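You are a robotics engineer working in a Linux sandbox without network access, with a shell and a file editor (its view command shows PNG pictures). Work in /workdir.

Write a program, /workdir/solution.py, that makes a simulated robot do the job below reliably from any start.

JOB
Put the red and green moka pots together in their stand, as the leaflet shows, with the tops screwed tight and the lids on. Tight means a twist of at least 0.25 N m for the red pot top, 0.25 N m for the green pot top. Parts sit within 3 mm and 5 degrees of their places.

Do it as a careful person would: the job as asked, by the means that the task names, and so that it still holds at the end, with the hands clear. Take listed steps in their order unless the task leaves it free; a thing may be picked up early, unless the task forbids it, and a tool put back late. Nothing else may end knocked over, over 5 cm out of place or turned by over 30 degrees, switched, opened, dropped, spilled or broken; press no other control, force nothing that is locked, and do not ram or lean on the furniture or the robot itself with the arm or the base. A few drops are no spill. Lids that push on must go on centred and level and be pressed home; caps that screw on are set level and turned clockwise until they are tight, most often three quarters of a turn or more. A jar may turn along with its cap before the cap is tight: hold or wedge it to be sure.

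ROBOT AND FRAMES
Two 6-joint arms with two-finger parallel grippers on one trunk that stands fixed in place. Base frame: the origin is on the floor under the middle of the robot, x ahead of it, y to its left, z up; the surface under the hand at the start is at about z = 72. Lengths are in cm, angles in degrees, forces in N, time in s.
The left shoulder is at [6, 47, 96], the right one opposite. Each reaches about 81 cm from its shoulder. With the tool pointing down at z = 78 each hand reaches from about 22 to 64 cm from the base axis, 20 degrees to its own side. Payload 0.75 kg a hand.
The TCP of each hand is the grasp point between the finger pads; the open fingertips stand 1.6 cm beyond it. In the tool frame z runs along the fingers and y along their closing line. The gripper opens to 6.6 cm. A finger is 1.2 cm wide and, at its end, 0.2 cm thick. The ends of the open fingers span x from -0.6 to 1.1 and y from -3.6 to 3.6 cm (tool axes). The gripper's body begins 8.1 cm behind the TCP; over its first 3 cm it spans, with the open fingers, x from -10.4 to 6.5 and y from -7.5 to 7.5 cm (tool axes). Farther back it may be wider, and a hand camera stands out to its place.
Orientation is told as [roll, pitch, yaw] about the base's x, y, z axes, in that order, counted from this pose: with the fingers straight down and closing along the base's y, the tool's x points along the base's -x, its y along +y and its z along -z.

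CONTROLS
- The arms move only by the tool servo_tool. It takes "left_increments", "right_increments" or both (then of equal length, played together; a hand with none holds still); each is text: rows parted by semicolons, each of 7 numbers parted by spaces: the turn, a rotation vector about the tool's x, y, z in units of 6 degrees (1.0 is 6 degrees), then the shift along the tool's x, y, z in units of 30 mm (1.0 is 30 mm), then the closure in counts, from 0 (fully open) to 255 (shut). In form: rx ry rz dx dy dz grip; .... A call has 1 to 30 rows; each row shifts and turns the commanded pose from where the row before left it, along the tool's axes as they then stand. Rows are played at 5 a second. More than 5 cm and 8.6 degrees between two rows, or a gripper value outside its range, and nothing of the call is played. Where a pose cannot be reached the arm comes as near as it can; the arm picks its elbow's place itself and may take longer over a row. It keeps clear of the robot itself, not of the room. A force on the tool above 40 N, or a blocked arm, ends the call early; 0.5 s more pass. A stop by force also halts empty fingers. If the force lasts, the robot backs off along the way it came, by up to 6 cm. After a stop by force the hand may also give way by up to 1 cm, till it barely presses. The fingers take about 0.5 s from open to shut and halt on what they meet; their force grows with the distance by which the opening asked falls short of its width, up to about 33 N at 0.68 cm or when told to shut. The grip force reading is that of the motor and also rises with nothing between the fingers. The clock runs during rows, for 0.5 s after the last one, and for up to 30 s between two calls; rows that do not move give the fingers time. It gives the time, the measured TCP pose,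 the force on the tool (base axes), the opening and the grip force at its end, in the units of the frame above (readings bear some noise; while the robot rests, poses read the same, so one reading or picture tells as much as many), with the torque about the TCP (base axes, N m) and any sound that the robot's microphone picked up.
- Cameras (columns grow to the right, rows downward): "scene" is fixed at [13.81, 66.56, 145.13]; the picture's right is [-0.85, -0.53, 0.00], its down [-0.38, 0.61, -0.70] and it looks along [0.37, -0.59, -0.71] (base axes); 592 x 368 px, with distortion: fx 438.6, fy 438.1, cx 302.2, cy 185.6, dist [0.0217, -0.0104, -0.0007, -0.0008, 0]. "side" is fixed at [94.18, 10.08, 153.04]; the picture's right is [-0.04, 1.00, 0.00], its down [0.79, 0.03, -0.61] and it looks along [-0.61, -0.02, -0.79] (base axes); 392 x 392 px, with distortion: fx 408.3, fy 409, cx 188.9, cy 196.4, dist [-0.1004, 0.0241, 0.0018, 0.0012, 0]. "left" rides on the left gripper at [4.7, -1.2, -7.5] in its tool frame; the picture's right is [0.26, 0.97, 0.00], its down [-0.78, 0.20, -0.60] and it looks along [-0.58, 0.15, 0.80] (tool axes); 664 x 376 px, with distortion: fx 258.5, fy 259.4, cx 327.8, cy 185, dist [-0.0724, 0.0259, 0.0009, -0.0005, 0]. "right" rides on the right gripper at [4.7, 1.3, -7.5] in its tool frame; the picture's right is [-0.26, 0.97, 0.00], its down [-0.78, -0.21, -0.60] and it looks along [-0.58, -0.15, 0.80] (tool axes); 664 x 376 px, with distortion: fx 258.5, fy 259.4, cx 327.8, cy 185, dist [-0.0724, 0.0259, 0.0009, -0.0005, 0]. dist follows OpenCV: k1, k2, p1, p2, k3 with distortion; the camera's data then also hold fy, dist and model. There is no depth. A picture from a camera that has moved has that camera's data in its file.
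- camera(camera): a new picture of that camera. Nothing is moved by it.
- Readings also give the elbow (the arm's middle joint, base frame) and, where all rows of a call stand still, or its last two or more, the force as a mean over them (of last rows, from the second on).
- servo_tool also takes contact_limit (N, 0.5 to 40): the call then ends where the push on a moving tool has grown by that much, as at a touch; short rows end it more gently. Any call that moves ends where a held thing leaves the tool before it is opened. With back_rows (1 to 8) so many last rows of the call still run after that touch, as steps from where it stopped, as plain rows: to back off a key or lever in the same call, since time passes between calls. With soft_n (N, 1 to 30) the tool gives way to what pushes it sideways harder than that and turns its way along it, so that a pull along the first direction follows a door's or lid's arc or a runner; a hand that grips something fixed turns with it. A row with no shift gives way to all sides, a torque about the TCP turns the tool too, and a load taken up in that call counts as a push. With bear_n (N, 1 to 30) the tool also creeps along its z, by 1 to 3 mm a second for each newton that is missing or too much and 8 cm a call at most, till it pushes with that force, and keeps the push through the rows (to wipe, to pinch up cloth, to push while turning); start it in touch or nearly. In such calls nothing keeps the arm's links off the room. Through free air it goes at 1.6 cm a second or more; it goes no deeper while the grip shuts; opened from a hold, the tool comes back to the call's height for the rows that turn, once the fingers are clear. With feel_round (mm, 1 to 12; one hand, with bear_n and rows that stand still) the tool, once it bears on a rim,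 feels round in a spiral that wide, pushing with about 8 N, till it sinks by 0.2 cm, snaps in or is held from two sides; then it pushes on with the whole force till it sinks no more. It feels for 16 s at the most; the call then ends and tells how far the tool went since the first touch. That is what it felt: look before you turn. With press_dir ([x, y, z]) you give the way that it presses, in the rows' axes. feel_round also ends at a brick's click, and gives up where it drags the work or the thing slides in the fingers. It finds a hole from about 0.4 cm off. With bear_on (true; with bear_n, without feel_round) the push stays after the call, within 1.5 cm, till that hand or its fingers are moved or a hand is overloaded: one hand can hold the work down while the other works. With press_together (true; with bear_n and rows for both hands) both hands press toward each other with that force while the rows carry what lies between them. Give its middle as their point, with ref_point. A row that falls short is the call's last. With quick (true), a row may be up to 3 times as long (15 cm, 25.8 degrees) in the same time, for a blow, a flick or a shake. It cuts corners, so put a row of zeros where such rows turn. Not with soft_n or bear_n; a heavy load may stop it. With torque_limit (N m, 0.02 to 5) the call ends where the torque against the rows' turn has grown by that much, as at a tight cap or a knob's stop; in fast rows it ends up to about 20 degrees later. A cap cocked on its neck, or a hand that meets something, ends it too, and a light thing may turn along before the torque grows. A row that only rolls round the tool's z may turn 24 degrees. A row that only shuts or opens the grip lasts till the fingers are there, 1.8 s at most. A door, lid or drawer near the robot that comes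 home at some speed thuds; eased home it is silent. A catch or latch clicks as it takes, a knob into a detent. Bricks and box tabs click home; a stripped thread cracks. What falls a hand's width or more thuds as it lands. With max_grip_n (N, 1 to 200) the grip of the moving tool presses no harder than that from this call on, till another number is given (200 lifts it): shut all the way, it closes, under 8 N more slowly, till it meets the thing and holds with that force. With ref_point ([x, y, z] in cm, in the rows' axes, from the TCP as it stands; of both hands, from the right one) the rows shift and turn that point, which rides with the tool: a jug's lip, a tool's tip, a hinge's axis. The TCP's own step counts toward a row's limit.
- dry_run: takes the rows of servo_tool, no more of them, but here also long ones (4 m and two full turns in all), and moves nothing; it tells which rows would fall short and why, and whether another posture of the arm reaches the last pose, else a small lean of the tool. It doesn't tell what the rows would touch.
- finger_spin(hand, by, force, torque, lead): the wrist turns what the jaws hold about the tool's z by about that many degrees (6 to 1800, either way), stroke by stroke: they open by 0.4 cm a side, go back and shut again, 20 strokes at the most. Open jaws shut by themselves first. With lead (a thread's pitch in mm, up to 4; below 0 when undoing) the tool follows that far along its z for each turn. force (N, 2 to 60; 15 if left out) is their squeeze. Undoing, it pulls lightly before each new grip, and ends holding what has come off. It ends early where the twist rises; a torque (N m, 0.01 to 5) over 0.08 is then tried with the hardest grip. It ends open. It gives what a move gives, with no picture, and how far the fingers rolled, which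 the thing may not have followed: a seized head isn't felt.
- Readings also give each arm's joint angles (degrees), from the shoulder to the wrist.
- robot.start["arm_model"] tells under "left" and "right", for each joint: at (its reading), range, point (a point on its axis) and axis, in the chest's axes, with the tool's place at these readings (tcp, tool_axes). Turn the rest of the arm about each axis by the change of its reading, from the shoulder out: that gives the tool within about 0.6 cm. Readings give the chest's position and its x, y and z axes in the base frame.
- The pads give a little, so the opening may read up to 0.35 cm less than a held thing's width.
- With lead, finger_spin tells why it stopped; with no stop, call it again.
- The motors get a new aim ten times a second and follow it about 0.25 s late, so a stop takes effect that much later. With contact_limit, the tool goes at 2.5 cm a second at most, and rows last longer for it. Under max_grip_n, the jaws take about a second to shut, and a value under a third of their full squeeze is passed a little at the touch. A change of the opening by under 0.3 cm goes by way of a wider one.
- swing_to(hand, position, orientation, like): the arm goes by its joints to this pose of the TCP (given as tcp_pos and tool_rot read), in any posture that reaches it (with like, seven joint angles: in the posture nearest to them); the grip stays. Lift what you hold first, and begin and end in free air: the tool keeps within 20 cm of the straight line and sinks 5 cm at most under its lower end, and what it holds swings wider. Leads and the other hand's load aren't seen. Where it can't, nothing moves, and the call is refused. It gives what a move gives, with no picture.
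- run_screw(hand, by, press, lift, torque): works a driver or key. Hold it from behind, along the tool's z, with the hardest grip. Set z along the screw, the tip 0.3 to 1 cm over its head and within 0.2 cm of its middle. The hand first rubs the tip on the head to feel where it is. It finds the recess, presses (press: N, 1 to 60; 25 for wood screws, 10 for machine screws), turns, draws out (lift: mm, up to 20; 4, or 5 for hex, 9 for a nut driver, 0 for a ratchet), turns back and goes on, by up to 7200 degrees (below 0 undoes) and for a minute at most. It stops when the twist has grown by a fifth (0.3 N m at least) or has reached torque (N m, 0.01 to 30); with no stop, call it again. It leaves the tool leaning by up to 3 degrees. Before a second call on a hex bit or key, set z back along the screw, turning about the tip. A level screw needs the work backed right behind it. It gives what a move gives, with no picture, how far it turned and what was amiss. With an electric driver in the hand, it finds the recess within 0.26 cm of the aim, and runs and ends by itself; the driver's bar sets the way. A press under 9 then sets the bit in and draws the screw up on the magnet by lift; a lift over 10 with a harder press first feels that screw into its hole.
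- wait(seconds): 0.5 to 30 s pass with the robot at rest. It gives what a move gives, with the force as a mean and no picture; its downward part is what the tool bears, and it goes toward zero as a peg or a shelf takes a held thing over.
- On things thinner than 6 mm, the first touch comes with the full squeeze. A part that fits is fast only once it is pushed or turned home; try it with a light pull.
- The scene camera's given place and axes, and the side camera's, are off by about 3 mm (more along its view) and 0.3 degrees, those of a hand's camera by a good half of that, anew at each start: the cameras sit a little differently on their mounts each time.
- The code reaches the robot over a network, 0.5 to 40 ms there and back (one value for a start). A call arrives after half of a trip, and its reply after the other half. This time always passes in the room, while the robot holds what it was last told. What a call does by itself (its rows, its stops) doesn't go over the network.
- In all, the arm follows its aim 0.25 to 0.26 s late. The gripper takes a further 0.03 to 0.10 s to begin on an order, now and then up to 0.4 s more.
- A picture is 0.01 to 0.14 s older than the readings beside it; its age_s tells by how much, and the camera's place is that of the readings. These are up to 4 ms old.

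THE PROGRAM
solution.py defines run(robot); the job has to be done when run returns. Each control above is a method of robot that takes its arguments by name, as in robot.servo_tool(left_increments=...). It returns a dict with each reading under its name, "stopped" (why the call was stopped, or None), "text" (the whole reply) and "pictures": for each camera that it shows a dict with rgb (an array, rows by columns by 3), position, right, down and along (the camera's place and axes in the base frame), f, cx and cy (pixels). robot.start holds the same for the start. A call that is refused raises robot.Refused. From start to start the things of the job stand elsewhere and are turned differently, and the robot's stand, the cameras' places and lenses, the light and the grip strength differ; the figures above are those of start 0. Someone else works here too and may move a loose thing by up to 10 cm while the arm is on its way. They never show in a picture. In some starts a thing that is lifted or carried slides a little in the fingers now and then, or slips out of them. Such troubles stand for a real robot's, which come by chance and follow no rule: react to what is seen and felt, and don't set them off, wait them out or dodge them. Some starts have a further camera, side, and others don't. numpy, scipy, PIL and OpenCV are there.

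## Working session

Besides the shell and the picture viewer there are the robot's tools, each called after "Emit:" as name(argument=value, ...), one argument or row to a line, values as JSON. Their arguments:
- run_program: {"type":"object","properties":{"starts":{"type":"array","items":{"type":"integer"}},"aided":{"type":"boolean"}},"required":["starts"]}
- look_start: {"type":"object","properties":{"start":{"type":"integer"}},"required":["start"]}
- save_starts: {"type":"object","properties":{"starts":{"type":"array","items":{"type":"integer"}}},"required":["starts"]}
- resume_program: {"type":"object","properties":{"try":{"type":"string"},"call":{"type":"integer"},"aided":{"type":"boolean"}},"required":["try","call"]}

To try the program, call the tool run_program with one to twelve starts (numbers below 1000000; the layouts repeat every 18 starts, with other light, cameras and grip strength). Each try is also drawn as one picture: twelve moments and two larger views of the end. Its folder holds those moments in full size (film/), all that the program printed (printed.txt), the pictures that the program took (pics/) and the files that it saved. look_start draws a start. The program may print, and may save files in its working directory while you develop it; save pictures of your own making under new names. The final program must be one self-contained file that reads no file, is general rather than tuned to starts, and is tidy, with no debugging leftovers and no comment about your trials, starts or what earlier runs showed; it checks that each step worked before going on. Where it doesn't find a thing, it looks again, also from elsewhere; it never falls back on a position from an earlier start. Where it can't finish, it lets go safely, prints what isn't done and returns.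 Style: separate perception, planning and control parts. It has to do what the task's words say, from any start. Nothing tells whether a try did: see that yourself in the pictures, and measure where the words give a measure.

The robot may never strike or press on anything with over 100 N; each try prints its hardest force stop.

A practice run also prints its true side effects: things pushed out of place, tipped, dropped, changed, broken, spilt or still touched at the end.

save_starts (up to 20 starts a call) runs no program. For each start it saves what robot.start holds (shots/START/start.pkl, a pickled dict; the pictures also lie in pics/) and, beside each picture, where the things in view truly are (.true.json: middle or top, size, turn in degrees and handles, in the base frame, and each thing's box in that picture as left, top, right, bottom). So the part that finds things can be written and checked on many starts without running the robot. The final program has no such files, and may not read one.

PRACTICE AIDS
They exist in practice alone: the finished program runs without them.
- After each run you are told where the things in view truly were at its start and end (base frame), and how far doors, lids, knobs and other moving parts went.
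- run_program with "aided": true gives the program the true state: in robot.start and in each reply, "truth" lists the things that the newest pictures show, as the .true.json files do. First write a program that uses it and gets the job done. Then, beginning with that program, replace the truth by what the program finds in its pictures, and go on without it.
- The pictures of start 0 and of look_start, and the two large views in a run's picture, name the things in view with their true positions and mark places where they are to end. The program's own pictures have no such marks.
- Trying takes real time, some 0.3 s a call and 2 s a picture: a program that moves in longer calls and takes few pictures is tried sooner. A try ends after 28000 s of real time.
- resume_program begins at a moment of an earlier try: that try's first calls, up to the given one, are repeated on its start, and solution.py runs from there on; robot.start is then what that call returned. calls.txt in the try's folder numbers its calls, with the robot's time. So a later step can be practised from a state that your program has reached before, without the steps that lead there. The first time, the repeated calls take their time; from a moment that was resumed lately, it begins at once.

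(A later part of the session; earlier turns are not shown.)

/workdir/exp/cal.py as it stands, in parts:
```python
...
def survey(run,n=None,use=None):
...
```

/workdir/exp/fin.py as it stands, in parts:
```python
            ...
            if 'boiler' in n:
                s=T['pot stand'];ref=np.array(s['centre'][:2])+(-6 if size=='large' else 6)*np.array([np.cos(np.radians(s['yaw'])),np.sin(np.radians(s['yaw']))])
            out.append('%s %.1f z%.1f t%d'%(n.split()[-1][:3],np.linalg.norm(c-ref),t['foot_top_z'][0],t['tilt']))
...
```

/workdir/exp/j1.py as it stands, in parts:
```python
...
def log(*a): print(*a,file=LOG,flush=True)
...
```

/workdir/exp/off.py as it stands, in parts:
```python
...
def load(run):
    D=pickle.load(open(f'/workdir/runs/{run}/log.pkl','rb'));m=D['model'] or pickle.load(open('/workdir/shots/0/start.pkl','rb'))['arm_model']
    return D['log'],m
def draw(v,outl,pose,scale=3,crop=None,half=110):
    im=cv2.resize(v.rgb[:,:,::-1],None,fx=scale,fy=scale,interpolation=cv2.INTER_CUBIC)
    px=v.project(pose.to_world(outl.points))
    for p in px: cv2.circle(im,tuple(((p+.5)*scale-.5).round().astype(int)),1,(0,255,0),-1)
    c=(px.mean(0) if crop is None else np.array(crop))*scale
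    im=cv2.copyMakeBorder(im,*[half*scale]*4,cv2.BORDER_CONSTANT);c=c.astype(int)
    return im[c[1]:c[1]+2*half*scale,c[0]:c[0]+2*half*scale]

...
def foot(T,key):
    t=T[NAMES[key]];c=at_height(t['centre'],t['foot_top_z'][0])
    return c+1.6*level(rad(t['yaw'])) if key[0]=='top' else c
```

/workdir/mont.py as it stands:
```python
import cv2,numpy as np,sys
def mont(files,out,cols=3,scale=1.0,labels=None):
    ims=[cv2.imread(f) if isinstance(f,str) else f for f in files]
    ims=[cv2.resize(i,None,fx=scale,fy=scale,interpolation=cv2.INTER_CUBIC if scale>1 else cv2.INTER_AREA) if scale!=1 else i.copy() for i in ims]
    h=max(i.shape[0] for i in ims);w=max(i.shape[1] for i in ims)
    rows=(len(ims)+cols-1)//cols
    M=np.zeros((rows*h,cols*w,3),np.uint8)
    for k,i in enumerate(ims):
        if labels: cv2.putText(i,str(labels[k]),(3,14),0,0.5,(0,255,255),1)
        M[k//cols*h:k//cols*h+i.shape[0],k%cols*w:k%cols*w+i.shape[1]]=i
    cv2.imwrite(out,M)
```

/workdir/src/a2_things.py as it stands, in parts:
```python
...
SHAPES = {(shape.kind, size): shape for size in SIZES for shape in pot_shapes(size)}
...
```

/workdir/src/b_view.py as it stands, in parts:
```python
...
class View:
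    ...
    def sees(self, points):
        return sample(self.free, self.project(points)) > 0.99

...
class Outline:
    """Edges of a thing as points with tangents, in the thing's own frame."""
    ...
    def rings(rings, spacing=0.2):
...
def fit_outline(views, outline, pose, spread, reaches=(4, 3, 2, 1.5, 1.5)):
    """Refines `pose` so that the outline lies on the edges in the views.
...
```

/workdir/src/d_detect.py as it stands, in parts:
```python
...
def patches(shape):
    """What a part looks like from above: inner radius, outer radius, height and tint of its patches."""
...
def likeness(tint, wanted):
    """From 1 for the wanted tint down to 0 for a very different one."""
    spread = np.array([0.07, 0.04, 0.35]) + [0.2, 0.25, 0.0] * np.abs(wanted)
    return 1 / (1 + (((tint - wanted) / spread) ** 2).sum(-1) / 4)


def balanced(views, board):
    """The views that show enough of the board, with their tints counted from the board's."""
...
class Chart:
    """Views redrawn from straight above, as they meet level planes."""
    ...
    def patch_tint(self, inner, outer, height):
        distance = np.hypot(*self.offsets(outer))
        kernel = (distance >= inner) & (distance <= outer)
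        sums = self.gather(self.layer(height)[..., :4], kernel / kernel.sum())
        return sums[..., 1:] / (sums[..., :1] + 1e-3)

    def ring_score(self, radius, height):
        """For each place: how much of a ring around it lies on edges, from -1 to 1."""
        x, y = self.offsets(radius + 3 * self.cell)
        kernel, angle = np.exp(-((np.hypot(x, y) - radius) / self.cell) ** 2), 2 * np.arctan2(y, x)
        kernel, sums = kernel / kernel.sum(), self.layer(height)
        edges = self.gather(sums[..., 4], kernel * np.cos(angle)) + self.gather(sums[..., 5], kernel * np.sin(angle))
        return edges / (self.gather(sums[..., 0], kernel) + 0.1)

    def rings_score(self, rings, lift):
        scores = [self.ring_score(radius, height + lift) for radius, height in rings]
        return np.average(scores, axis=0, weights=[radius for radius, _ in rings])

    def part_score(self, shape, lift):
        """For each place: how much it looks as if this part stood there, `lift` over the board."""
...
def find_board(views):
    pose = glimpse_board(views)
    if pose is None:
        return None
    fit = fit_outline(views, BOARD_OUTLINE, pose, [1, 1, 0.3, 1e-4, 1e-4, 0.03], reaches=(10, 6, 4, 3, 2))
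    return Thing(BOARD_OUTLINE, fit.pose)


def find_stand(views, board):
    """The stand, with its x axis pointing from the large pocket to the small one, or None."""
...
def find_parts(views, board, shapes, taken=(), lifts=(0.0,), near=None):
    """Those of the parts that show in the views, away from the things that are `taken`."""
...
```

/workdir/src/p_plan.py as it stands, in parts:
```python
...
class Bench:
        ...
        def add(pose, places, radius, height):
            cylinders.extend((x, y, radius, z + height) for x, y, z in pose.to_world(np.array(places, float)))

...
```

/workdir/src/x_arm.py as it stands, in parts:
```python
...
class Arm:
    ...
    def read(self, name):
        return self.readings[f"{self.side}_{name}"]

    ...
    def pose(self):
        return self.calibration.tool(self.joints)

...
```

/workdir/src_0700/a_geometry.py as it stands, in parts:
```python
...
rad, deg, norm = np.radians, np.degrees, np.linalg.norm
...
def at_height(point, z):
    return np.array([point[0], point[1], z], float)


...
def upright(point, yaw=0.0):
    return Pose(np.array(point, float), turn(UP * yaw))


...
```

```bash
cd /workdir; grep -n "gasket" runs/028_start76/log.txt | cut -c1-200 | head -20; cat exp/cal.py | head -40; cat exp/det.py | head -40
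```

```text
76:pick large gasket left lean 0 yaw -54->-40 cost 0.0 spot None
77:  [40 #272] step/pick large gasket [28.47 16.7  73.21] d [-0.04  0.46 -0.05] tilt [ 0.4 -0.1] sup 0.36 seen 1.00 NONE | true [29.8  8.5 73.2] off [-1.33  8.2   0.01] t0 y-139.0
78:!! SETBACK 1 the large gasket isn't where it was | lost large gasket
80:pick large gasket left lean 0 yaw -54->-40 cost 0.0 spot None
81:  [46 #283] step/pick large gasket [28.47 16.43 73.24] d [ 0.07 -0.   -0.02] tilt [ 0.2 -0. ] sup 0.35 seen 1.00 NONE | true [29.8  8.5 73.2] off [-1.33  7.93  0.04] t0 y-139.0
82:!! SETBACK 2 the large gasket isn't where it was | lost large gasket
84:pick large gasket left lean 0 yaw -54->-40 cost 0.0 spot None
85:  [52 #294] step/pick large gasket [28.46 16.46 73.23] d [ 0.02  0.1  -0.02] tilt [ 0.1 -0.1] sup 0.33 seen 1.00 NONE | true [29.2  3.6 73.2] off [-0.74 12.86  0.03] t0 y-139.0
86:!! SETBACK 3 the large gasket isn't where it was | lost large gasket
88:pick large gasket left lean 0 yaw -54->-40 cost 0.0 spot None
89:  [58 #305] step/pick large gasket [28.62 16.23 73.2 ] d [ 0.2  -0.19 -0.05] tilt [ 0.  -0.3] sup 0.35 seen 1.00 NONE | true [29.2  3.6 73.2] off [-0.58 12.63  0.  ] t0 y-139.0
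90:!! SETBACK 4 the large gasket isn't where it was | lost large gasket
92:pick large gasket left lean 0 yaw -54->-40 cost 0.0 spot None
93:  [64 #316] step/pick large gasket [28.7  16.19 73.17] d [ 0.25 -0.16 -0.08] tilt [ 0.1 -0.2] sup 0.38 seen 1.00 NONE | true [29.2  3.6 73.2] off [-0.5  12.59 -0.03] t0 y-139.0
94:!! SETBACK 5 the large gasket isn't where it was | lost large gasket
96:pick large gasket left lean 0 yaw -54->-40 cost 0.0 spot None
97:  [70 #327] step/pick large gasket [28.46 16.41 73.21] d [ 0.04  0.01 -0.05] tilt [ 0.3 -0.1] sup 0.34 seen 1.00 NONE | true [29.2  3.6 73.2] off [-0.74 12.81  0.01] t0 y-139.0
98:!! SETBACK 6 the large gasket isn't where it was | lost large gasket
100:pick large gasket left lean 0 yaw -54->-40 cost 0.0 spot None
101:  [76 #338] step/pick large gasket [28.54 16.23 73.25] d [ 0.11 -0.12 -0.  ] tilt [-0.2 -0.1] sup 0.32 seen 1.00 NONE | true [29.2  3.6 73.2] off [-0.66 12.63  0.05] t0 y-139.0
from off import *
import time,os
def survey(run,n=None,use=None):
    log,m=load(run);cals={};views=[]
    for l in log[:n]:
        v=view_of(l,m,np.zeros(12));views.append(v)
        if l['cam'] not in cals:
            rd=dict(l['read']);rd['arm_model']=m;cals[l['cam']]=Arm(None,rd,l['cam']).calibration
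    f=f'/workdir/runs/{run}/'+os.environ.get('CAL','cal')+'.pkl'
    if use is None and os.path.exists(f):
        vals,pts=pickle.load(open(f,'rb'))
        for s in cals: cals[s].values=vals[s]
        for v in views: cals[v.side].place(v)
    else:
        if use is not None: views=[views[i] for i in use]
        pts=calibrate(views,cals)
        if use is None: pickle.dump(({s:c.values for s,c in cals.items()},pts),open(f,'wb'))
    return views,cals,pts,log[-1]['truth']
def nice(c): x=c.values.copy();x[:6]=deg(x[:6]);x[9:]=deg(x[9:]);return x
from cal import *
import off
def rigid(F,T):
    a=np.array([foot(T,k) for k,sh in SHAPES.items() if sh in F]);b=np.array([F[sh].pose.point for k,sh in SHAPES.items() if sh in F]);ok=norm(a-b,axis=1)<2
    ma,mb=a[ok].mean(0),b[ok].mean(0);x,y=a[ok]-ma,b[ok]-mb;R=turn(UP*math.atan2(np.cross(x,y)[:,2].sum(),(x*y)[:,:2].sum()))
    return lambda p:(p-ma)@R.T+mb
if __name__=='__main__':
  for run in sys.argv[1:]:
    views,cals,info,T=survey(run);t=time.time();off.DEBUG.clear()
    B=find_board(views);S=find_stand(views,B.pose);t1=time.time()
    B.pose.point[2]=S.pose.point[2]
    F=find_parts(views,B.pose,list(SHAPES.values()));t2=time.time();g=rigid(F,T)
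    C=off.DEBUG[0];P={sh:g(foot(T,k)) for k,sh in SHAPES.items()};sc=[];mg=[];fl=[]
    for sh,p in P.items():
        sc.append(max([x[0] for x in C if x[1]==sh and norm(x[2]-p)<.5]+[0]));mg.append(sc[-1]-max([x[0] for x in C if x[1]!=sh and norm((x[2]-p)[:2])<2]+[0]))
        fl.append(max([x[0] for x in C if x[1]==sh and min(norm((x[2]-q)[:2])-s.radius for s,q in P.items())>0]+[0]))
        if sh not in F or norm(F[sh].pose.point-p)>.35: print('   BAD',sh,sh in F and F[sh].pose.point-p)
    N=list(P);i,j,k=np.argmin(sc),np.argmin(mg),np.argmax(fl)
    e0=np.array([F[sh].pose.point-P[sh] for sh in F]).std(0);c0={s:nice(c) for s,c in cals.items()}
    t3=time.time();refine(views,cals,info,[S,*F.values()]);t3=time.time()-t3;g=rigid(F,T);e1=np.array([F[sh].pose.point-g(foot(T,k)) for k,sh in SHAPES.items() if sh in F]).std(0)
    print(run[4:],'%.0f+%.0f+%.0fs'%(t1-t,t2-t1,t3),
      'low %s %.2f margin %s %.2f false %s %.2f'%(N[i],sc[i],N[j],mg[j],N[k],fl[k]))
    pickle.dump(({s:c.values for s,c in cals.items()},info),open(f'/workdir/runs/{run}/cal2.pkl','wb'))
```

```bash
cd /workdir/exp; cat off.py | head -40; python3 - <<'E'
import pickle,numpy as np
np.set_printoptions(precision=1,suppress=True)
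D=pickle.load(open('../runs/028_start76/log.pkl','rb'));S=pickle.load(open('../runs/028_start76/states.pkl','rb'))
for n,s in S.items(): print(n,[s['parts']['gasket',z][0] for z in('large','small')])
last=None
for i,e in enumerate(D['log']):
    c=[e['truth'].get(k,{}).get('centre') for k in('large gasket','small gasket')]
    if c!=last: print(i,e['n'],c)
    last=c
E
```

```text
"""offline: load the core + a log, rebuild views"""
import sys,pickle
sys.path.insert(0,'/workdir')
from mont import mont
exec(''.join(open('/workdir/'+f).read() for f in open('/workdir/src/ORDER').read().split()+['exp/dbg.py']))
class Fake:
    def __init__(s,l): s.l=l
    def camera(s,camera): return {'pictures':{camera:s.l['pic']}}
def view_of(l,model,cal=None):
    rd=dict(l['read']);rd['arm_model']=model
    A=Arm(Fake(l),rd,l['cam']);x=CALX[l['cam']].copy();x[:6]=rad(x[:6]);x[9:]=rad(x[9:]);A.calibration.values=x if cal is None else cal
    return A.look()
def load(run):
    D=pickle.load(open(f'/workdir/runs/{run}/log.pkl','rb'));m=D['model'] or pickle.load(open('/workdir/shots/0/start.pkl','rb'))['arm_model']
    return D['log'],m
def draw(v,outl,pose,scale=3,crop=None,half=110):
    im=cv2.resize(v.rgb[:,:,::-1],None,fx=scale,fy=scale,interpolation=cv2.INTER_CUBIC)
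    px=v.project(pose.to_world(outl.points))
    for p in px: cv2.circle(im,tuple(((p+.5)*scale-.5).round().astype(int)),1,(0,255,0),-1)
    c=(px.mean(0) if crop is None else np.array(crop))*scale
    im=cv2.copyMakeBorder(im,*[half*scale]*4,cv2.BORDER_CONSTANT);c=c.astype(int)
    return im[c[1]:c[1]+2*half*scale,c[0]:c[0]+2*half*scale]

NAMES={('boiler','large'):'large boiler',('boiler','small'):'small boiler',('funnel','large'):'large filled funnel',('funnel','small'):'small filled funnel',('gasket','large'):'large gasket',('gasket','small'):'small gasket',('plate','large'):'large filter plate',('plate','small'):'small filter plate',('top','large'):'red pot top',('top','small'):'green pot top',('lid','large'):'red pot lid',('lid','small'):'green pot lid'}
def foot(T,key):
    t=T[NAMES[key]];c=at_height(t['centre'],t['foot_top_z'][0])
    return c+1.6*level(rad(t['yaw'])) if key[0]=='top' else c
46 [array([28.5, 16.2, 73.3]), array([29.4,  8.3, 73.3])]
66 [array([28.5, 16.2, 73.3]), array([29.4,  8.3, 73.3])]
102 [array([28.5, 16.2, 73.3]), array([29.4,  8.3, 73.3])]
130 [array([28.5, 16.2, 73.3]), array([29.4,  8.3, 73.3])]
161 [array([28.5, 16.2, 73.3]), array([29.4,  8.3, 73.3])]
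179 [array([28.5, 16.2, 73.3]), array([29.4,  8.3, 73.3])]
215 [array([28.5, 16.2, 73.3]), array([29.4,  8.3, 73.3])]
232 [array([28.5, 16.2, 73.3]), array([29.4,  8.3, 73.3])]
270 [array([28.5, 16.2, 73.3]), array([29.4,  8.3, 73.3])]
281 [array([28.4, 16.4, 73.3]), array([29.4,  8.3, 73.3])]
292 [array([28.4, 16.4, 73.3]), array([29.4,  8.3, 73.3])]
303 [array([28.4, 16.4, 73.3]), array([29.4,  8.3, 73.3])]
314 [array([28.4, 16.3, 73.3]), array([29.4,  8.3, 73.3])]
325 [array([28.4, 16.4, 73.3]), array([29.4,  8.3, 73.3])]
336 [array([28.4, 16.4, 73.3]), array([29.4,  8.3, 73.3])]
0 3 [[29.8, 8.5, 73.6], [29.0, 16.5, 73.6]]
52 294 [[29.2, 3.6, 73.6], [29.0, 16.5, 73.6]]
```

```bash
cd /workdir/exp; cat > d2.py <<'E'
from cal import *
import resource
run=sys.argv[1]
t=time.time()
views,cals,info,T=survey(run,22);print('cal',time.time()-t,resource.getrusage(0).ru_maxrss/1e3,'MB');t=time.time()
T=pickle.load(open(f'/workdir/runs/{run}/log.pkl','rb'))['log'][21]['truth']
B=find_board(views);S=find_stand(views,B.pose);print(B.pose.point,S.pose.point,time.time()-t,resource.getrusage(0).ru_maxrss/1e3);t=time.time()
B.pose.point[2]=S.pose.point[2]
F=find_parts(views,B.pose,list(SHAPES.values()));print(time.time()-t,resource.getrusage(0).ru_maxrss/1e3)
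for k,sh in SHAPES.items(): print(sh,sh in F and F[sh].pose.point-foot(T,k))
chart=Chart(balanced(views,B.pose),B.pose.point,(22,33),0.125)
for k in (('gasket','large'),('gasket','small')):
    p=foot(T,k)
    for sh in (SHAPES['gasket','large'],SHAPES['gasket','small']):
        sc=chart.part_score(sh,0)*(norm((chart.grid-p)[...,:2],axis=2)<1.5);i=np.unravel_index(sc.argmax(),sc.shape)
        fit=fit_outline(chart.views,Outline.rings(sh.rings),upright(chart.grid[i]),[0.3,0.3,0.02,1e-4,1e-4,1e-4],reaches=(3,2,1.5))
        print(k,'as',sh,'%.2f'%sc.max(),[round(float(chart.ring_score(*r)[i]),2) for r in sh.rings],chart.grid[i]-p,'sup %.2f'%fit.support)
mont([draw(v,Outline.rings(SHAPES['gasket','large'].rings),upright(foot(T,('gasket','large'))),2,half=70) for v in views if v.sees(foot(T,('gasket','large'))[None]).all()][:12],'/workdir/v/m.png',4,1)
E
python3 d2.py 028_start76
```

```text
cal 10.435300827026367 316.96 MB
[39.86 12.27 73.1 ] [40.38 12.22 73.22] 2.560689687728882 336.52
9.778155088424683 467.196
large boiler [-0.31  0.01  0.05]
large funnel [-0.1   0.35  0.05]
large gasket [-1.31  7.78  0.02]
large plate [-0.27  0.34  0.03]
large top [-0.34  0.29  0.03]
large lid [-0.4   0.01  0.03]
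small boiler [0.29 0.26 0.01]
small funnel [-0.2   0.32  0.05]
small gasket [ 0.38 -8.16  0.02]
small plate [0.04 0.36 0.01]
small top [0.07 0.18 0.02]
small lid [0.1  0.11 0.02]
('gasket', 'large') as large gasket 0.51 [0.67, 0.64] [-0.69  0.14  0.02] sup 0.32
('gasket', 'large') as small gasket 0.60 [0.8, 0.72] [-0.31 -0.11  0.02] sup 0.45
('gasket', 'small') as large gasket 0.62 [0.7, 0.76] [-0.39 -0.11  0.02] sup 0.36
('gasket', 'small') as small gasket 0.55 [0.88, 0.88] [-0.01  0.27  0.02] sup 0.85
```

View /workdir/v/m.png

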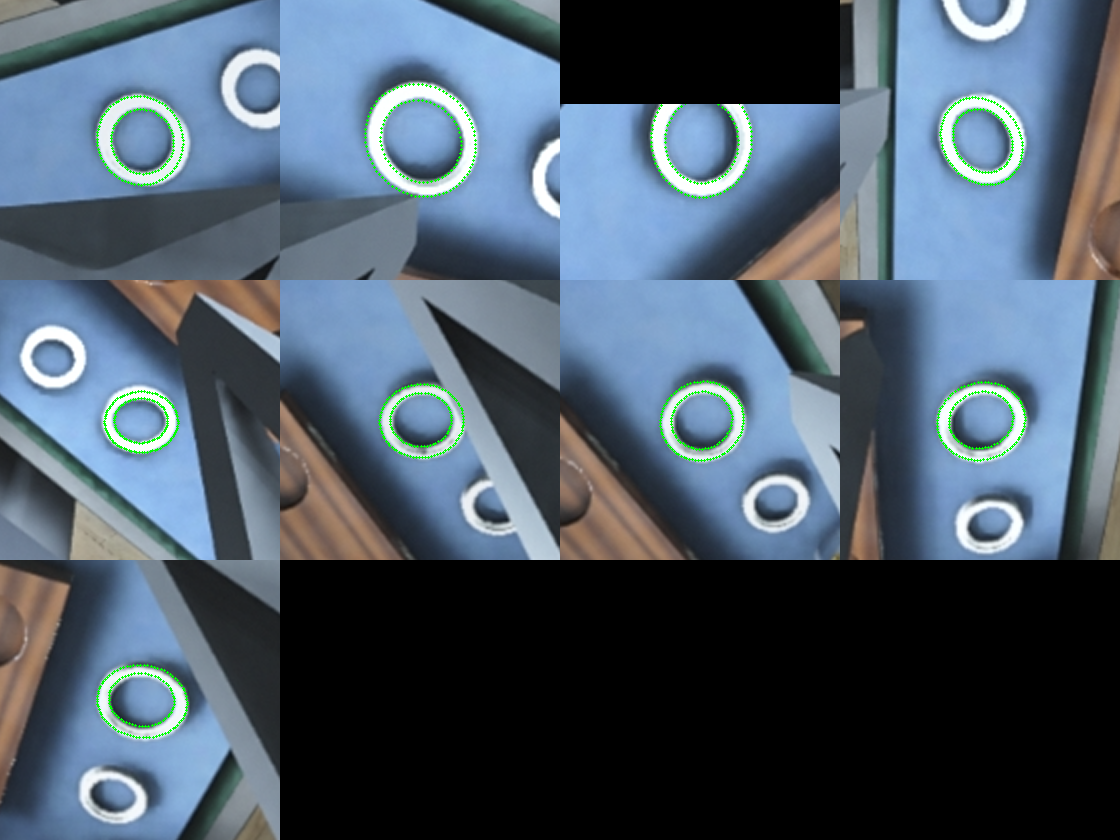

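```bash
cd /workdir/exp; ls -d ../runs/*/ | while read d; do [ -f $d/log.pkl ] && echo -n "$(basename $d) "; done; echo; cat > d3.py <<'E'
# patch tints at the true (fitted) places, for many surveys
from cal import *
import glob
from det import rigid
for run in sys.argv[1:]:
    views,cals,info,T=survey(run,22)
    T=pickle.load(open(f'/workdir/runs/{run}/log.pkl','rb'))['log'][21]['truth']
    B=find_board(views);S=find_stand(views,B.pose);B.pose.point[2]=S.pose.point[2]
    bv=balanced(views,B.pose);out=[]
    off=S.pose.point-at_height(T['pot stand']['centre'],73.2)
    for k,sh in SHAPES.items():
        if k[0] not in('gasket','plate'): continue
        p=foot(T,k)+off;ch=Chart(bv,p,(4,4),0.125);sc=ch.rings_score(sh.rings,0)*(norm((ch.grid-p)[...,:2],axis=2)<1.);i=np.unravel_index(sc.argmax(),sc.shape)
        out.append('%s %.2f '%(k[0][0]+k[1][0],sc.max())+' '.join('%s%.2f'%(ch.patch_tint(a,b,h)[i],likeness(ch.patch_tint(a,b,h)[i],t)) for a,b,h,t in patches(sh)))
    print(run[-2:],' | '.join(out[::3]),flush=True)
E
(python3 d3.py 028_start72 028_start73 028_start74 028_start75 028_start76 > /tmp/a.txt 2>&1 &  python3 d3.py 028_start77 028_start78 028_start79 028_start81 028_start82 028_start83 > /tmp/b.txt 2>&1; wait); cat /tmp/a.txt /tmp/b.txt
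```

```text
003_start0 004_start0 004_start2 004_start5 005_start0 006_start0 007_start0 008_start0 009_start0 010_start0 011_start0 012_start0 013_start0 014_start0 015_start0 016_start0 017_start0 018_start0 018_start1 018_start2 018_start3 018_start4 018_start5 018_start6 018_start7 018_start8 019_start10 019_start11 019_start12 019_start13 019_start14 019_start15 019_start16 019_start17 019_start21 019_start9 020_start16 021_start0 021_start34 022_start0 023_start16 023_start2 024_start36 024_start38 024_start39 024_start52 025_start36 025_start39 025_start52 026_start36 026_start38 026_start39 026_start40 026_start41 026_start52 027_start54 027_start55 027_start56 027_start57 027_start58 027_start59 027_start60 027_start61 027_start62 028_start72 028_start73 028_start74 028_start75 028_start76 028_start77 028_start78 028_start79 028_start81 028_start82 028_start83 
72 gl 0.89 [-0.22  0.    0.51]0.89 [-0.03  0.    0.21]0.88 | ps 0.80 [-0.18  0.01  0.38]0.95
73 gl 0.81 [-0.18 -0.01  0.27]0.98 [-0.02  0.01  0.1 ]0.96 | ps 0.67 [-0.19 -0.01  0.27]0.99
74 gl 0.81 [-0.26 -0.01  0.23]0.90 [-0.05  0.02  0.11]0.85 | ps 0.61 [-0.25 -0.01  0.17]0.93
75 gl 0.91 [-0.2   0.01  0.3 ]0.98 [-0.   -0.   -0.15]0.95 | ps 0.65 [-0.19  0.01  0.31]0.98
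76 gl 0.89 [-0.32  0.    0.58]0.67 [-0.02  0.    0.31]0.82 | ps 0.83 [-0.21  0.02  0.47]0.87
77 gl 0.88 [-0.27 -0.02  0.3 ]0.87 [-0.02  0.    0.06]0.97 | ps 0.62 [-0.27 -0.01  0.28]0.89
78 gl 0.86 [-0.21 -0.01  0.28]0.99 [-0.02  0.    0.02]0.97 | ps 0.62 [-0.2   0.    0.23]1.00
79 gl 0.88 [-0.26 -0.01  0.52]0.82 [-0.02  0.    0.25]0.88 | ps 0.73 [-0.17  0.01  0.29]0.96
81 gl 0.86 [-0.24 -0.    0.3 ]0.96 [-0.02 -0.    0.04]0.97 | ps 0.64 [-0.23  0.    0.3 ]0.97
82 gl 0.81 [-0.16  0.01  0.22]0.94 [-0.04  0.01  0.1 ]0.92 | ps 0.58 [-0.18  0.01  0.19]0.97
83 gl 0.85 [-0.28 -0.    0.3 ]0.88 [-0.02  0.    0.03]0.97 | ps 0.58 [-0.26 -0.    0.25]0.94
```

```bash
cd /workdir; sed -n 1,24p runs/028_start72/log.txt | cut -c1-200; grep -n "stopped" runs/028_start72/trace.txt | cut -c1-260; grep -n -A12 "pick small gasket" runs/028_start78/log.txt | cut -c1-200 | head -34
```

```text
== step at call 46 t 66 real 198
drag [-3.5  0.   0. ]
  [22 #49] check_stand/measure_stand stand [44.67  9.39 73.24] d [-0.02  0.03  0.01] tilt [-0.  0.] sup 0.91 seen 0.51  | true [44.9  9.1 73.2] off [-0.23  0.29  0.04] t0 y-90.0
  settle True 3 [ 0.08 -0.09 -1.6 ] [-0.14 -0.28  0.13]
  sink left 0.01 6 [-0.    0.06] p [44.56 19.12 76.58] F [-4.5, 2.2, 2.3] M [-0.13, -0.15, 0.0] w 2.9 0.0
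  grip (0.0, 20) p [44.61 19.17 76.53] F [-1.9, 1.8, 1.4] M [-0.17, -0.14, 0.02] w 0.0 8.5 
  grip (1.6,) p [44.87 19.18 76.79] F [-7.8, 5.0, 1.6] M [-0.1, -0.17, -0.06] w 1.6 0.0 
  rise 4 [ 0.03 -0.02  1.26] 
!! SETBACK 1 the fingers missed the stand | lost stand
== step at call 76 t 140 real 422
drag [-3.   7.5  0. ]
  [28 #78] check_stand/measure_stand stand [45.05  2.59 73.26] d [-0.06  0.05  0.04] tilt [ 0.  -0.1] sup 0.92 seen 0.56  | true [45.2  2.2 73.2] off [-0.15  0.39  0.06] t0 y-90.0
  settle True 0 [ 0.06 -0.09 -1.55] [-0.3  -0.02  0.42]
  sink left -0.09 6 [-0.03  0.12] p [44.93 12.26 76.48] F [2.4, -3.1, 2.5] M [0.16, 0.11, -0.06] w 2.9 0.1
  grip (0.0, 20) p [44.87 12.36 76.33] F [-2.7, 1.3, 3.5] M [0.17, 0.01, -0.02] w 1.37 19.2 
  grip (2.97,) p [42.08 19.78 76.44] F [-2.6, 1.1, 1.6] M [0.1, 0.18, 0.02] w 2.95 0.0 
  rise 4 [ 0.05 -0.03  1.35] 
  [29 #96] check_stand/measure_stand stand [42.38  9.96 73.27] d [0.18 0.02 0.05] tilt [-0.  0.] sup 0.94 seen 0.54  | true [42.5  9.7 73.2] off [-0.12  0.26  0.07] t0 y-89.0
== step at call 96 t 181 real 466
pick large boiler left lean 0 yaw -42->-41 cost 0.0 spot None
  [30 #98] step/pick large boiler [33.02 22.95 73.25] d [ 0.01  0.02 -0.01] tilt [ 0.4 -0.3] sup 0.65 seen 1.00  | true [33.3 22.7 73.2] off [-0.28  0.25  0.05] t0 y-90.0
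  settle True 0 [ 0.04 -0.1  -3.83] [0.1  0.37 0.24]
  sink left 0.00 17 [ 0.06 -0.13] p [33.03 23.02 78.25] F [-1.4, 0.3, 3.1] M [0.08, 0.03, -0.03] w 6.56 0.0
  grip (0.0, 20) p [32.99 23.07 78.17] F [-2.9, 0.0, 3.5] M [-0.11, 0.08, 0.07] w 5.93 18.1 
536:606 servo_tool left rows 30 {'torque_limit': 0.12} p [42.15, 15.55, 83.64] rot [0.8, -2.0, -103.2] F [-3.7, 3.7, -2.6] M [-0.09, -0.19, -0.02] w 5.76 28.7 ['stopped in row 30 (left hand): the torque grew by the amount asked; the commanded pose is now the m
762:841 servo_tool left rows 12 {'torque_limit': 0.12} p [42.35, 3.7, 82.78] rot [1.4, -1.5, -153.5] F [-9.0, 9.4, -2.7] M [-0.22, -0.2, -0.05] w 5.07 30.3 ['stopped in row 5 (left hand): the torque grew by the amount asked; the commanded pose is now the measu
792:872 servo_tool left rows 30 {'torque_limit': 0.12} p [42.38, 3.79, 82.8] rot [-0.6, 1.9, 48.0] F [-9.9, 11.4, -1.7] M [-0.14, -0.16, 0.0] w 5.05 29.5 ['stopped in row 2 (left hand): the torque grew by the amount asked; the commanded pose is now the measure
808:888 servo_tool left rows 4 {} p [43.58, 3.93, 82.78] rot [-2.1, -1.6, -12.5] F [3.6, -3.6, 2.8] M [0.25, 0.18, -0.01] w 4.94 26.1 ['stopped in row 4 (left hand): the force on the tool passed its limit at 40 N (the readings are from after the stop); the com
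112:pick small gasket left lean 9 yaw -97->-57 cost 1.8 spot None
113:  [48 #396] step/pick small gasket [53.92 32.4  73.17] d [0.02 0.   0.03] tilt [-0.4 -0.3] sup 0.83 seen 1.00  | true [53.6 32.9 73.2] off [ 0.32 -0.5  -0.03] t0 y151.0
114-  settle True 0 [-0.1   0.07 -1.49] [ 0.3   0.21 -0.09]
115-  sink left -0.05 5 [ 0.04 -0.03] p [53.9  32.6  74.98] F [-5.9, 2.5, 6.1] M [0.09, -0.08, -0.01] w 6.0 0.0
116-  grip (0.0, 18) p [53.97 32.56 74.98] F [-0.9, -0.6, 7.6] M [-0.02, 0.09, -0.02] w 4.49 15.9 
117-  [49 #404] measure_hold/measure_hold small gasket [53.97 32.42 73.25] d [0.05 0.02 0.08] tilt [-1.  -0.7] sup 0.73 seen 0.82  | true [53.6 32.9 73.2] off [ 0.37 -0.48  0.05] t1 y150.0
118-    grasp [0.14 0.01 1.73] [-9.9 -0.8]
119-  rise 4 [-0.01  0.02  1.06] 
120-== step at call 408 t 696 real 1126
121-  [50 #410] measure_hold/measure_hold small gasket [35.75 -6.59 82.45] d [-0.03  0.03  0.01] tilt [-0.3 -0.8] sup 0.69 seen 0.82  | true [35.7 -6.2 82.4] off [ 0.05 -0.39  0.05] t1 y-170.0
122-    grasp [ 0.18 -0.    1.71] [-10.2  -1. ]
123-  [50 #410] line_up/measure_base small funnel [38.9  -2.94 75.65] d [ 0.05 -0.01  0.02] tilt [ 0. -0.] sup 0.87 seen 1.00  | true [38.8 -2.5 75.7] off [ 0.1  -0.44 -0.05] t0 y-132.0
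124-  settle True 8 [ 0.06 -0.02 -1.13] [-0.01 -0.03 -0.22]
125-  sink left 0.90 14 [0.   0.02] p [38.85 -2.84 81.75] F [-9.2, 12.5, 7.8] M [0.16, 0.25, -0.04] w 4.49 15.7
--
131:pick small gasket right lean 0 yaw 53->53 cost 0.0 spot None
132:  [52 #444] step/pick small gasket [38.82 -2.89 79.88] d [-0.11  0.13  0.08] tilt [ 2.9 -4.1] sup 0.76 seen 1.00  | true [38.8 -2.6 79.7] off [ 0.02 -0.29  0.18] t5 y-170.0
133-  settle True 0 [-0.01  0.09 -1.44] [ 0.29 -0.08 -0.03]
134-  sink left 0.00 7 [ 0.05 -0.04] p [38.82 -2.84 81.67] F [2.1, 3.2, 3.5] M [-0.13, 0.14, 0.01] w 5.94 0.1
135-  grip (0.0, 18) p [38.71 -2.9  81.41] F [-1.9, -0.2, 4.1] M [0.0, -0.05, -0.02] w 4.49 18.7 
136-  [53 #454] measure_hold/measure_hold small gasket [38.79 -2.9  79.87] d [-0.03 -0.02 -0.02] tilt [ 3.1 -4.2] sup 0.67 seen 0.84  | true [38.8 -2.6 79.7] off [-0.01 -0.3   0.17] t5 y-170.0
137-    grasp [-0.05 -0.07  1.54] [ 1.7 -4.8]
138-  rise 4 [-0.02 -0.09  0.83] 
139-== step at call 458 t 786 real 1246
140-  [54 #460] measure_hold/measure_hold small gasket [43.06 -5.06 81.73] d [-0.    0.01  0.03] tilt [1.2 1.1] sup 0.65 seen 0.84  | true [43.1 -4.6 81.7] off [-0.04 -0.46  0.03] t1 y-170.0
141-    grasp [-0.05 -0.07  1.51] [ 1.5 -5. ]
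142-  [54 #460] line_up/measure_base small funnel [38.7  -2.98 75.66] d [-0.2  -0.04  0.02] tilt [ 0. -0.] sup 0.54 seen 0.68  | true [38.7 -2.6 75.7] off [-0.   -0.38 -0.04] t0 y-133.0
143-  settle True 6 [ 0.04 -0.01 -0.61] [-0.01 -0.13 -0.02]
144-  sink left 0.74 4 [-0.12 -0.15] p [38.64 -2.74 81.38] F [7.5, 10.2, 9.6] M [-0.1, 0.36, -0.03] w 4.49 19.1
```

```bash
cd /workdir; for s in 72 73 75 76 77 78 79 81 82 83; do echo "== $s: $(grep -c . runs/028_start$s/log.txt)"; grep -B3 "put_in_place/let_go" runs/028_start$s/log.txt | grep "sink left\|let_go" | paste - - | sed -E 's/.*sink left ([-0-9.]+) [0-9]+ \[([^]]*)\].*F \[[^,]*, [^,]*, ([^]]*)\].*let_go (\w+ \w+).* d \[([^]]*)\] tilt \[([^]]*)\] sup ([0-9.]+).* (t[0-9]+) y.*/\4: left \1 e[\2] F\3 d[\5] tilt[\6] s\7 \8/' | grep "gasket\|plate"; done
```

```text
== 72: 344
large gasket: left 0.62 e[-0.07  0.11] F7.5 d[-0.07  0.05  0.07] tilt[-0.3  0.7] s0.78 t0
small gasket: left 0.56 e[-0.06  0.13] F11.0 d[-0.    0.04  0.04] tilt[0.1 0.1] s0.77 t0
large plate: left 0.53 e[-0.07  0.1 ] F14.1 d[-0.09  0.06  0.31] tilt[-1.  0.] s0.91 t0
small plate: left 0.63 e[-0.14 -0.06] F8.5 d[-0.22 -0.1   0.02] tilt[-0.1  0.8] s0.83 t0
== 73: 313
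  [45 #320] put_in_place/let_go large gasket [40.39 13.73 80.65] d [ 0.03 -0.02  0.05] tilt [-0.7 -0.3] sup 0.78 seen 1.00  | true [40.2 13.4 80.6] off [0.19 0.33 0.05] t0 y-151.0	  sink left 0.72 12 [-0.06 -0.02] p [40.7   1.98 81.66] F [-6.5, 8.1, 7.5] M [0.24, 0.17, 0.06] w 4.46 16.5
  [49 #367] put_in_place/let_go small gasket [40.83  1.67 79.77] d [-0.03 -0.08 -0.03] tilt [-0.5  0.1] sup 0.73 seen 1.00  | true [40.5  1.4 79.8] off [ 0.33  0.27 -0.03] t0 y31.0	  sink left 0.60 10 [-0.02  0.02] p [40.3  13.74 83.02] F [4.1, -4.7, 7.3] M [0.23, 0.16, -0.03] w 1.09 16.3
  [53 #408] put_in_place/let_go large plate [40.4  13.77 81.25] d [-0.01  0.1   0.05] tilt [ 1.2 -0.1] sup 0.67 seen 0.86  | true [40.2 13.4 81.2] off [0.2  0.37 0.05] t0 y-106.0	  sink left 0.66 9 [-0.04 -0.12] p [40.43  1.55 82.57] F [2.6, 4.3, 7.6] M [-0.14, 0.29, -0.02] w 1.1 15.6
  [57 #453] put_in_place/let_go small plate [40.7   1.83 80.53] d [-0.13 -0.    0.13] tilt [-2.1  0.4] sup 0.79 seen 0.97  | true [40.3  1.4 80.3] off [0.4  0.43 0.23] t4 y-75.0	  sink left 0.65 20 [-0.05  0.02] p [40.4  13.58 86.73] F [-0.8, 1.2, 9.1] M [0.15, 0.33, -0.03] w 6.11 32.9
== 75: 407
large gasket: left 0.59 e[-0.08  0.01] F12.9 d[-0.06  0.01  0.06] tilt[-0.8  0.6] s0.95 t0
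small gasket: left 0.63 e[ 0.  -0.1] F7.8 d[-0.05 -0.05  0.01] tilt[-0.7 -0.2] s0.79 t0
large plate: left 0.57 e[-0.02  0.11] F9.9 d[-0.02  0.07  0.  ] tilt[-0.2 -0.3] s0.54 t3
small plate: left 0.55 e[-0.12 -0.13] F12.8 d[-0.2  -0.11 -0.04] tilt[-1.2  0.7] s0.69 t0
== 76: 101
== 77: 312
  [45 #372] put_in_place/let_go large gasket [43.38 15.84 80.59] d [-0.06 -0.06  0.04] tilt [-0.2  0.1] sup 0.78 seen 1.00  | true [43.8 15.7 80.6] off [-0.42  0.14 -0.01] t0 y-112.0	  sink left 0.58 10 [-0.05  0.09] p [43.71  3.86 81.5 ] F [7.3, -7.1, 11.0] M [0.26, 0.28, -0.03] w 4.44 16.5
  [49 #416] put_in_place/let_go small gasket [43.76  3.91 79.72] d [ 0.01  0.14 -0.02] tilt [-0.4 -0.4] sup 0.72 seen 1.00  | true [44.1  3.7 79.8] off [-0.34  0.21 -0.08] t0 y55.0	  sink left 0.61 17 [-0.02  0.06] p [43.46 15.74 83.05] F [0.5, -0.9, 10.0] M [0.28, 0.22, 0.0] w 1.09 15.0
  [53 #460] put_in_place/let_go large plate [43.34 15.76 81.2 ] d [-0.06  0.01  0.05] tilt [-0.4 -0.6] sup 0.80 seen 0.84  | true [43.7 15.6 81.2] off [-0.36  0.16 -0.  ] t0 y-100.0	  sink left 0.66 11 [-0.12 -0.11] p [43.54  3.53 82.49] F [2.7, 2.2, 8.9] M [-0.31, 0.16, 0.03] w 1.09 16.6
  [57 #503] put_in_place/let_go small plate [43.72  3.78 80.44] d [-0.2  -0.17  0.1 ] tilt [-1. -0.] sup 0.89 seen 1.00  | true [44.1  3.7 80.4] off [-0.38  0.08  0.04] t0 y-70.0	  sink left 0.61 17 [-0.12  0.02] p [43.37 15.77 86.47] F [0.7, 0.7, 11.4] M [0.22, 0.23, 0.01] w 6.06 21.0
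== 78: 427
large gasket: left 0.70 e[-0.05  0.03] F9.1 d[-0.04 -0.01 -0.  ] tilt[-0.3  0.1] s0.82 t0
small gasket: left 0.90 e[0.   0.02] F7.8 d[ 0.03 -0.06  0.07] tilt[ 2.6 -3.9] s0.72 t5
small gasket: left 0.74 e[-0.12 -0.15] F9.6 d[-0.02 -0.04  0.04] tilt[0.2 0.4] s0.74 t0
large plate: left 0.56 e[-0.05  0.02] F8.3 d[-0.15  0.11  0.38] tilt[-0.5 -0.6] s0.96 t0
large plate: left 0.56 e[-0.01 -0.02] F8.8 d[-0.09  0.15  0.35] tilt[-1.  0.] s0.94 t0
large plate: left 0.55 e[-0.11  0.09] F11.0 d[-0.11  0.06  0.38] tilt[-1.  -0.4] s0.93 t0
large plate: left 0.59 e[-0.09  0.09] F10.5 d[-0.15  0.09  0.12] tilt[0.4 1.4] s0.80 t0
small plate: left 0.54 e[-0.09 -0.1 ] F7.6 d[-0.07 -0.15 -0.04] tilt[-0.6 -0. ] s0.84 t0
== 79: 222
large gasket: left 0.58 e[ 0.   -0.01] F11.4 d[-0.12 -0.05  0.07] tilt[ 0.1 -0.2] s0.80 t0
small gasket: left 0.52 e[-0.06  0.06] F13.1 d[-0.09 -0.03  0.05] tilt[-0.4 -0.5] s0.78 t0
large plate: left 0.59 e[-0.05 -0.02] F11.0 d[-0.02  0.04  0.36] tilt[-1.  -0.7] s0.97 t1
large plate: left 0.85 e[-0.03  0.04] F7.5 d[0.09 0.09 0.1 ] tilt[-0.6 -1.1] s0.89 t7
small plate: left 0.54 e[-0.12 -0.13] F8.7 d[-0.18 -0.3   0.33] tilt[-0.6 -0.2] s0.90 t0
== 81: 342
large gasket: left 0.82 e[-0.02 -0.03] F8.1 d[-0.01 -0.13  0.09] tilt[-0.7  1. ] s0.88 t0
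small gasket: left 0.79 e[-0.13  0.16] F11.1 d[0.06 0.07 0.09] tilt[-0.8  1.3] s0.82 t0
large plate: left 0.63 e[-0.    0.03] F10.8 d[-0.05  0.09  0.14] tilt[ 0.4 -1.5] s0.75 t0
small plate: left 0.83 e[-0.16  0.27] F8.3 d[-0.28  0.05  0.11] tilt[-0.5  1.7] s0.78 t0
== 82: 340
large gasket: left 0.58 e[-0.06  0.11] F12.4 d[-0.09  0.01  0.01] tilt[-0.5  0.1] s0.79 t0
small gasket: left 0.61 e[-0.09  0.04] F13.2 d[-0.03  0.03  0.  ] tilt[-0.7 -0.2] s0.82 t0
large plate: left 0.65 e[-0.02  0.05] F11.2 d[-0.11  0.1   0.07] tilt[ 0.4 -0.6] s0.76 t0
small plate: left 0.57 e[-0.05 -0.05] F7.5 d[-0.09  0.01 -0.04] tilt[ 0.3 -0.9] s0.87 t0
== 83: 314
large gasket: left 0.67 e[-0.1   0.07] F8.0 d[-0.15  0.13  0.06] tilt[0.  0.9] s0.81 t0
small gasket: left 0.76 e[-0.1   0.15] F10.7 d[0.01 0.07 0.06] tilt[ 2. -2.] s0.72 t5
large plate: left 0.63 e[-0.15  0.05] F13.3 d[-0.21  0.1   0.08] tilt[ 0.3 -1.6] s0.85 t0
small plate: left 0.77 e[-0.04  0.02] F8.6 d[ 0.04 -0.03 -0.03] tilt[-0.6 -1.4] s0.64 t0
```

```bash
cd /workdir/exp; cat > dist.py <<'E'
# moves of loose things that the hand didn't make
import pickle,sys,glob,numpy as np,re
for d in sorted(sum((glob.glob(f'/workdir/runs/{r}*') for r in sys.argv[1:]),[])):
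    try: D=pickle.load(open(d+'/log.pkl','rb'));L=open(d+'/log.txt').read().split('\n')
    except Exception as e: continue
    steps=[];n=0
    for l in L:
        m=re.match(r'== step at call (\d+)',l)
        if m: n=int(m.group(1))
        if l.startswith(('pick','drag')): steps.append((n,' '.join(l.split()[:3])))
    last={};moved=set()
    for e in D['log']:
        for k,t in e['truth'].items():
            c=np.array(t['centre'])
            if k in last and k not in moved and np.linalg.norm((c-last[k])[:2])>1.5:
                moved.add(k)
                if abs(c[2]-last[k][2])<.15:
                    s=[x for x in steps if x[0]<=e['n']]
                    print(d[-11:],'#',e['n'],k,last[k][:2],'->',c[:2],'during',s[-1] if s else 'survey')
            last[k]=c
E
python3 dist.py 024 025 028 | grep -v "stand.*drag"
```

```text
024_start36 # 9 walnut divider [ 37.7 -32.5] -> [ 55.  -32.5] during survey
024_start36 # 66 pot stand [44.9  9.1] -> [41.7  9.4] during (66, 'pick large boiler')
024_start38 # 9 walnut divider [ 37.7 -42.5] -> [ 55.  -42.5] during survey
024_start38 # 67 pot stand [43.  -2.2] -> [39.7 -0.7] during (67, 'pick large boiler')
024_start39 # 9 walnut divider [ 32.7 -27.5] -> [ 50.  -27.5] during survey
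024_start39 # 932 pot stand [40.1 12.7] -> [39.7 17.3] during (758, 'pick small top')
024_start52 # 26 walnut divider [ 32.7 -17.5] -> [ 50.  -17.5] during survey
025_start39 # 9 walnut divider [ 32.7 -27.5] -> [ 50.  -27.5] during survey
025_start52 # 26 walnut divider [ 32.7 -17.5] -> [ 50.  -17.5] during survey
028_start72 # 9 walnut divider [ 37.7 -32.5] -> [ 55.  -32.5] during survey
028_start73 # 9 walnut divider [ 37.7 -32.5] -> [ 55.  -32.5] during survey
028_start73 # 70 pot stand [43.9  7.4] -> [40.1  7.5] during (70, 'pick large boiler')
028_start74 # 9 walnut divider [ 37.7 -42.5] -> [ 55.  -42.5] during survey
028_start74 # 68 pot stand [43.  -2.2] -> [39.6 -0.5] during (68, 'pick large boiler')
028_start74 # 71 large boiler [32.6 12.9] -> [34.8 15.1] during (68, 'pick large boiler')
028_start75 # 9 walnut divider [ 32.7 -27.5] -> [ 50.  -27.5] during survey
028_start76 # 9 walnut divider [ 32.7 -27.5] -> [ 50.  -27.5] during survey
028_start76 # 294 large gasket [29.8  8.5] -> [29.2  3.6] during (292, 'pick large gasket')
028_start77 # 9 walnut divider [ 37.7 -32.5] -> [ 55.  -32.5] during survey
028_start77 # 70 pot stand [45.5  7. ] -> [43.8  9.6] during (70, 'pick large boiler')
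028_start78 # 9 walnut divider [ 37.7 -32.5] -> [ 55.  -32.5] during survey
028_start79 # 9 walnut divider [ 37.7 -32.5] -> [ 55.  -32.5] during survey
028_start79 # 68 pot stand [44.9  7.1] -> [42.7  8.8] during (68, 'pick large boiler')
028_start81 # 9 walnut divider [ 37.7 -27.5] -> [ 55.  -27.5] during survey
028_start81 # 70 pot stand [45.5 12. ] -> [42.8  9.6] during (70, 'pick large boiler')
028_start82 # 9 walnut divider [ 32.7 -27.5] -> [ 50.  -27.5] during survey
028_start82 # 420 green pot top [41.6 -9. ] -> [34.6 -6.3] during (417, 'pick small plate')
028_start83 # 26 walnut divider [ 37.7 -22.5] -> [ 55.  -22.5] during survey
```

```bash
cd /workdir; cp -r src src_0800; python3 - <<'E'
import sys
sys.path.insert(0,'exp')
from sub import *
import inspect,sub as S
print(inspect.getsource(S))
E
```

```text
import os
os.chdir('/workdir')
def sub(f,a,b,n=1):
    s=open(f).read(); assert s.count(a)>=1,(f,a); open(f,'w').write(s.replace(a,b) if n==0 else s.replace(a,b,n))
def between(f,a,b,new):
    s=open(f).read(); i=s.index(a); j=s.index(b,i) if b else len(s); open(f,'w').write(s[:i]+new+s[j:])
```

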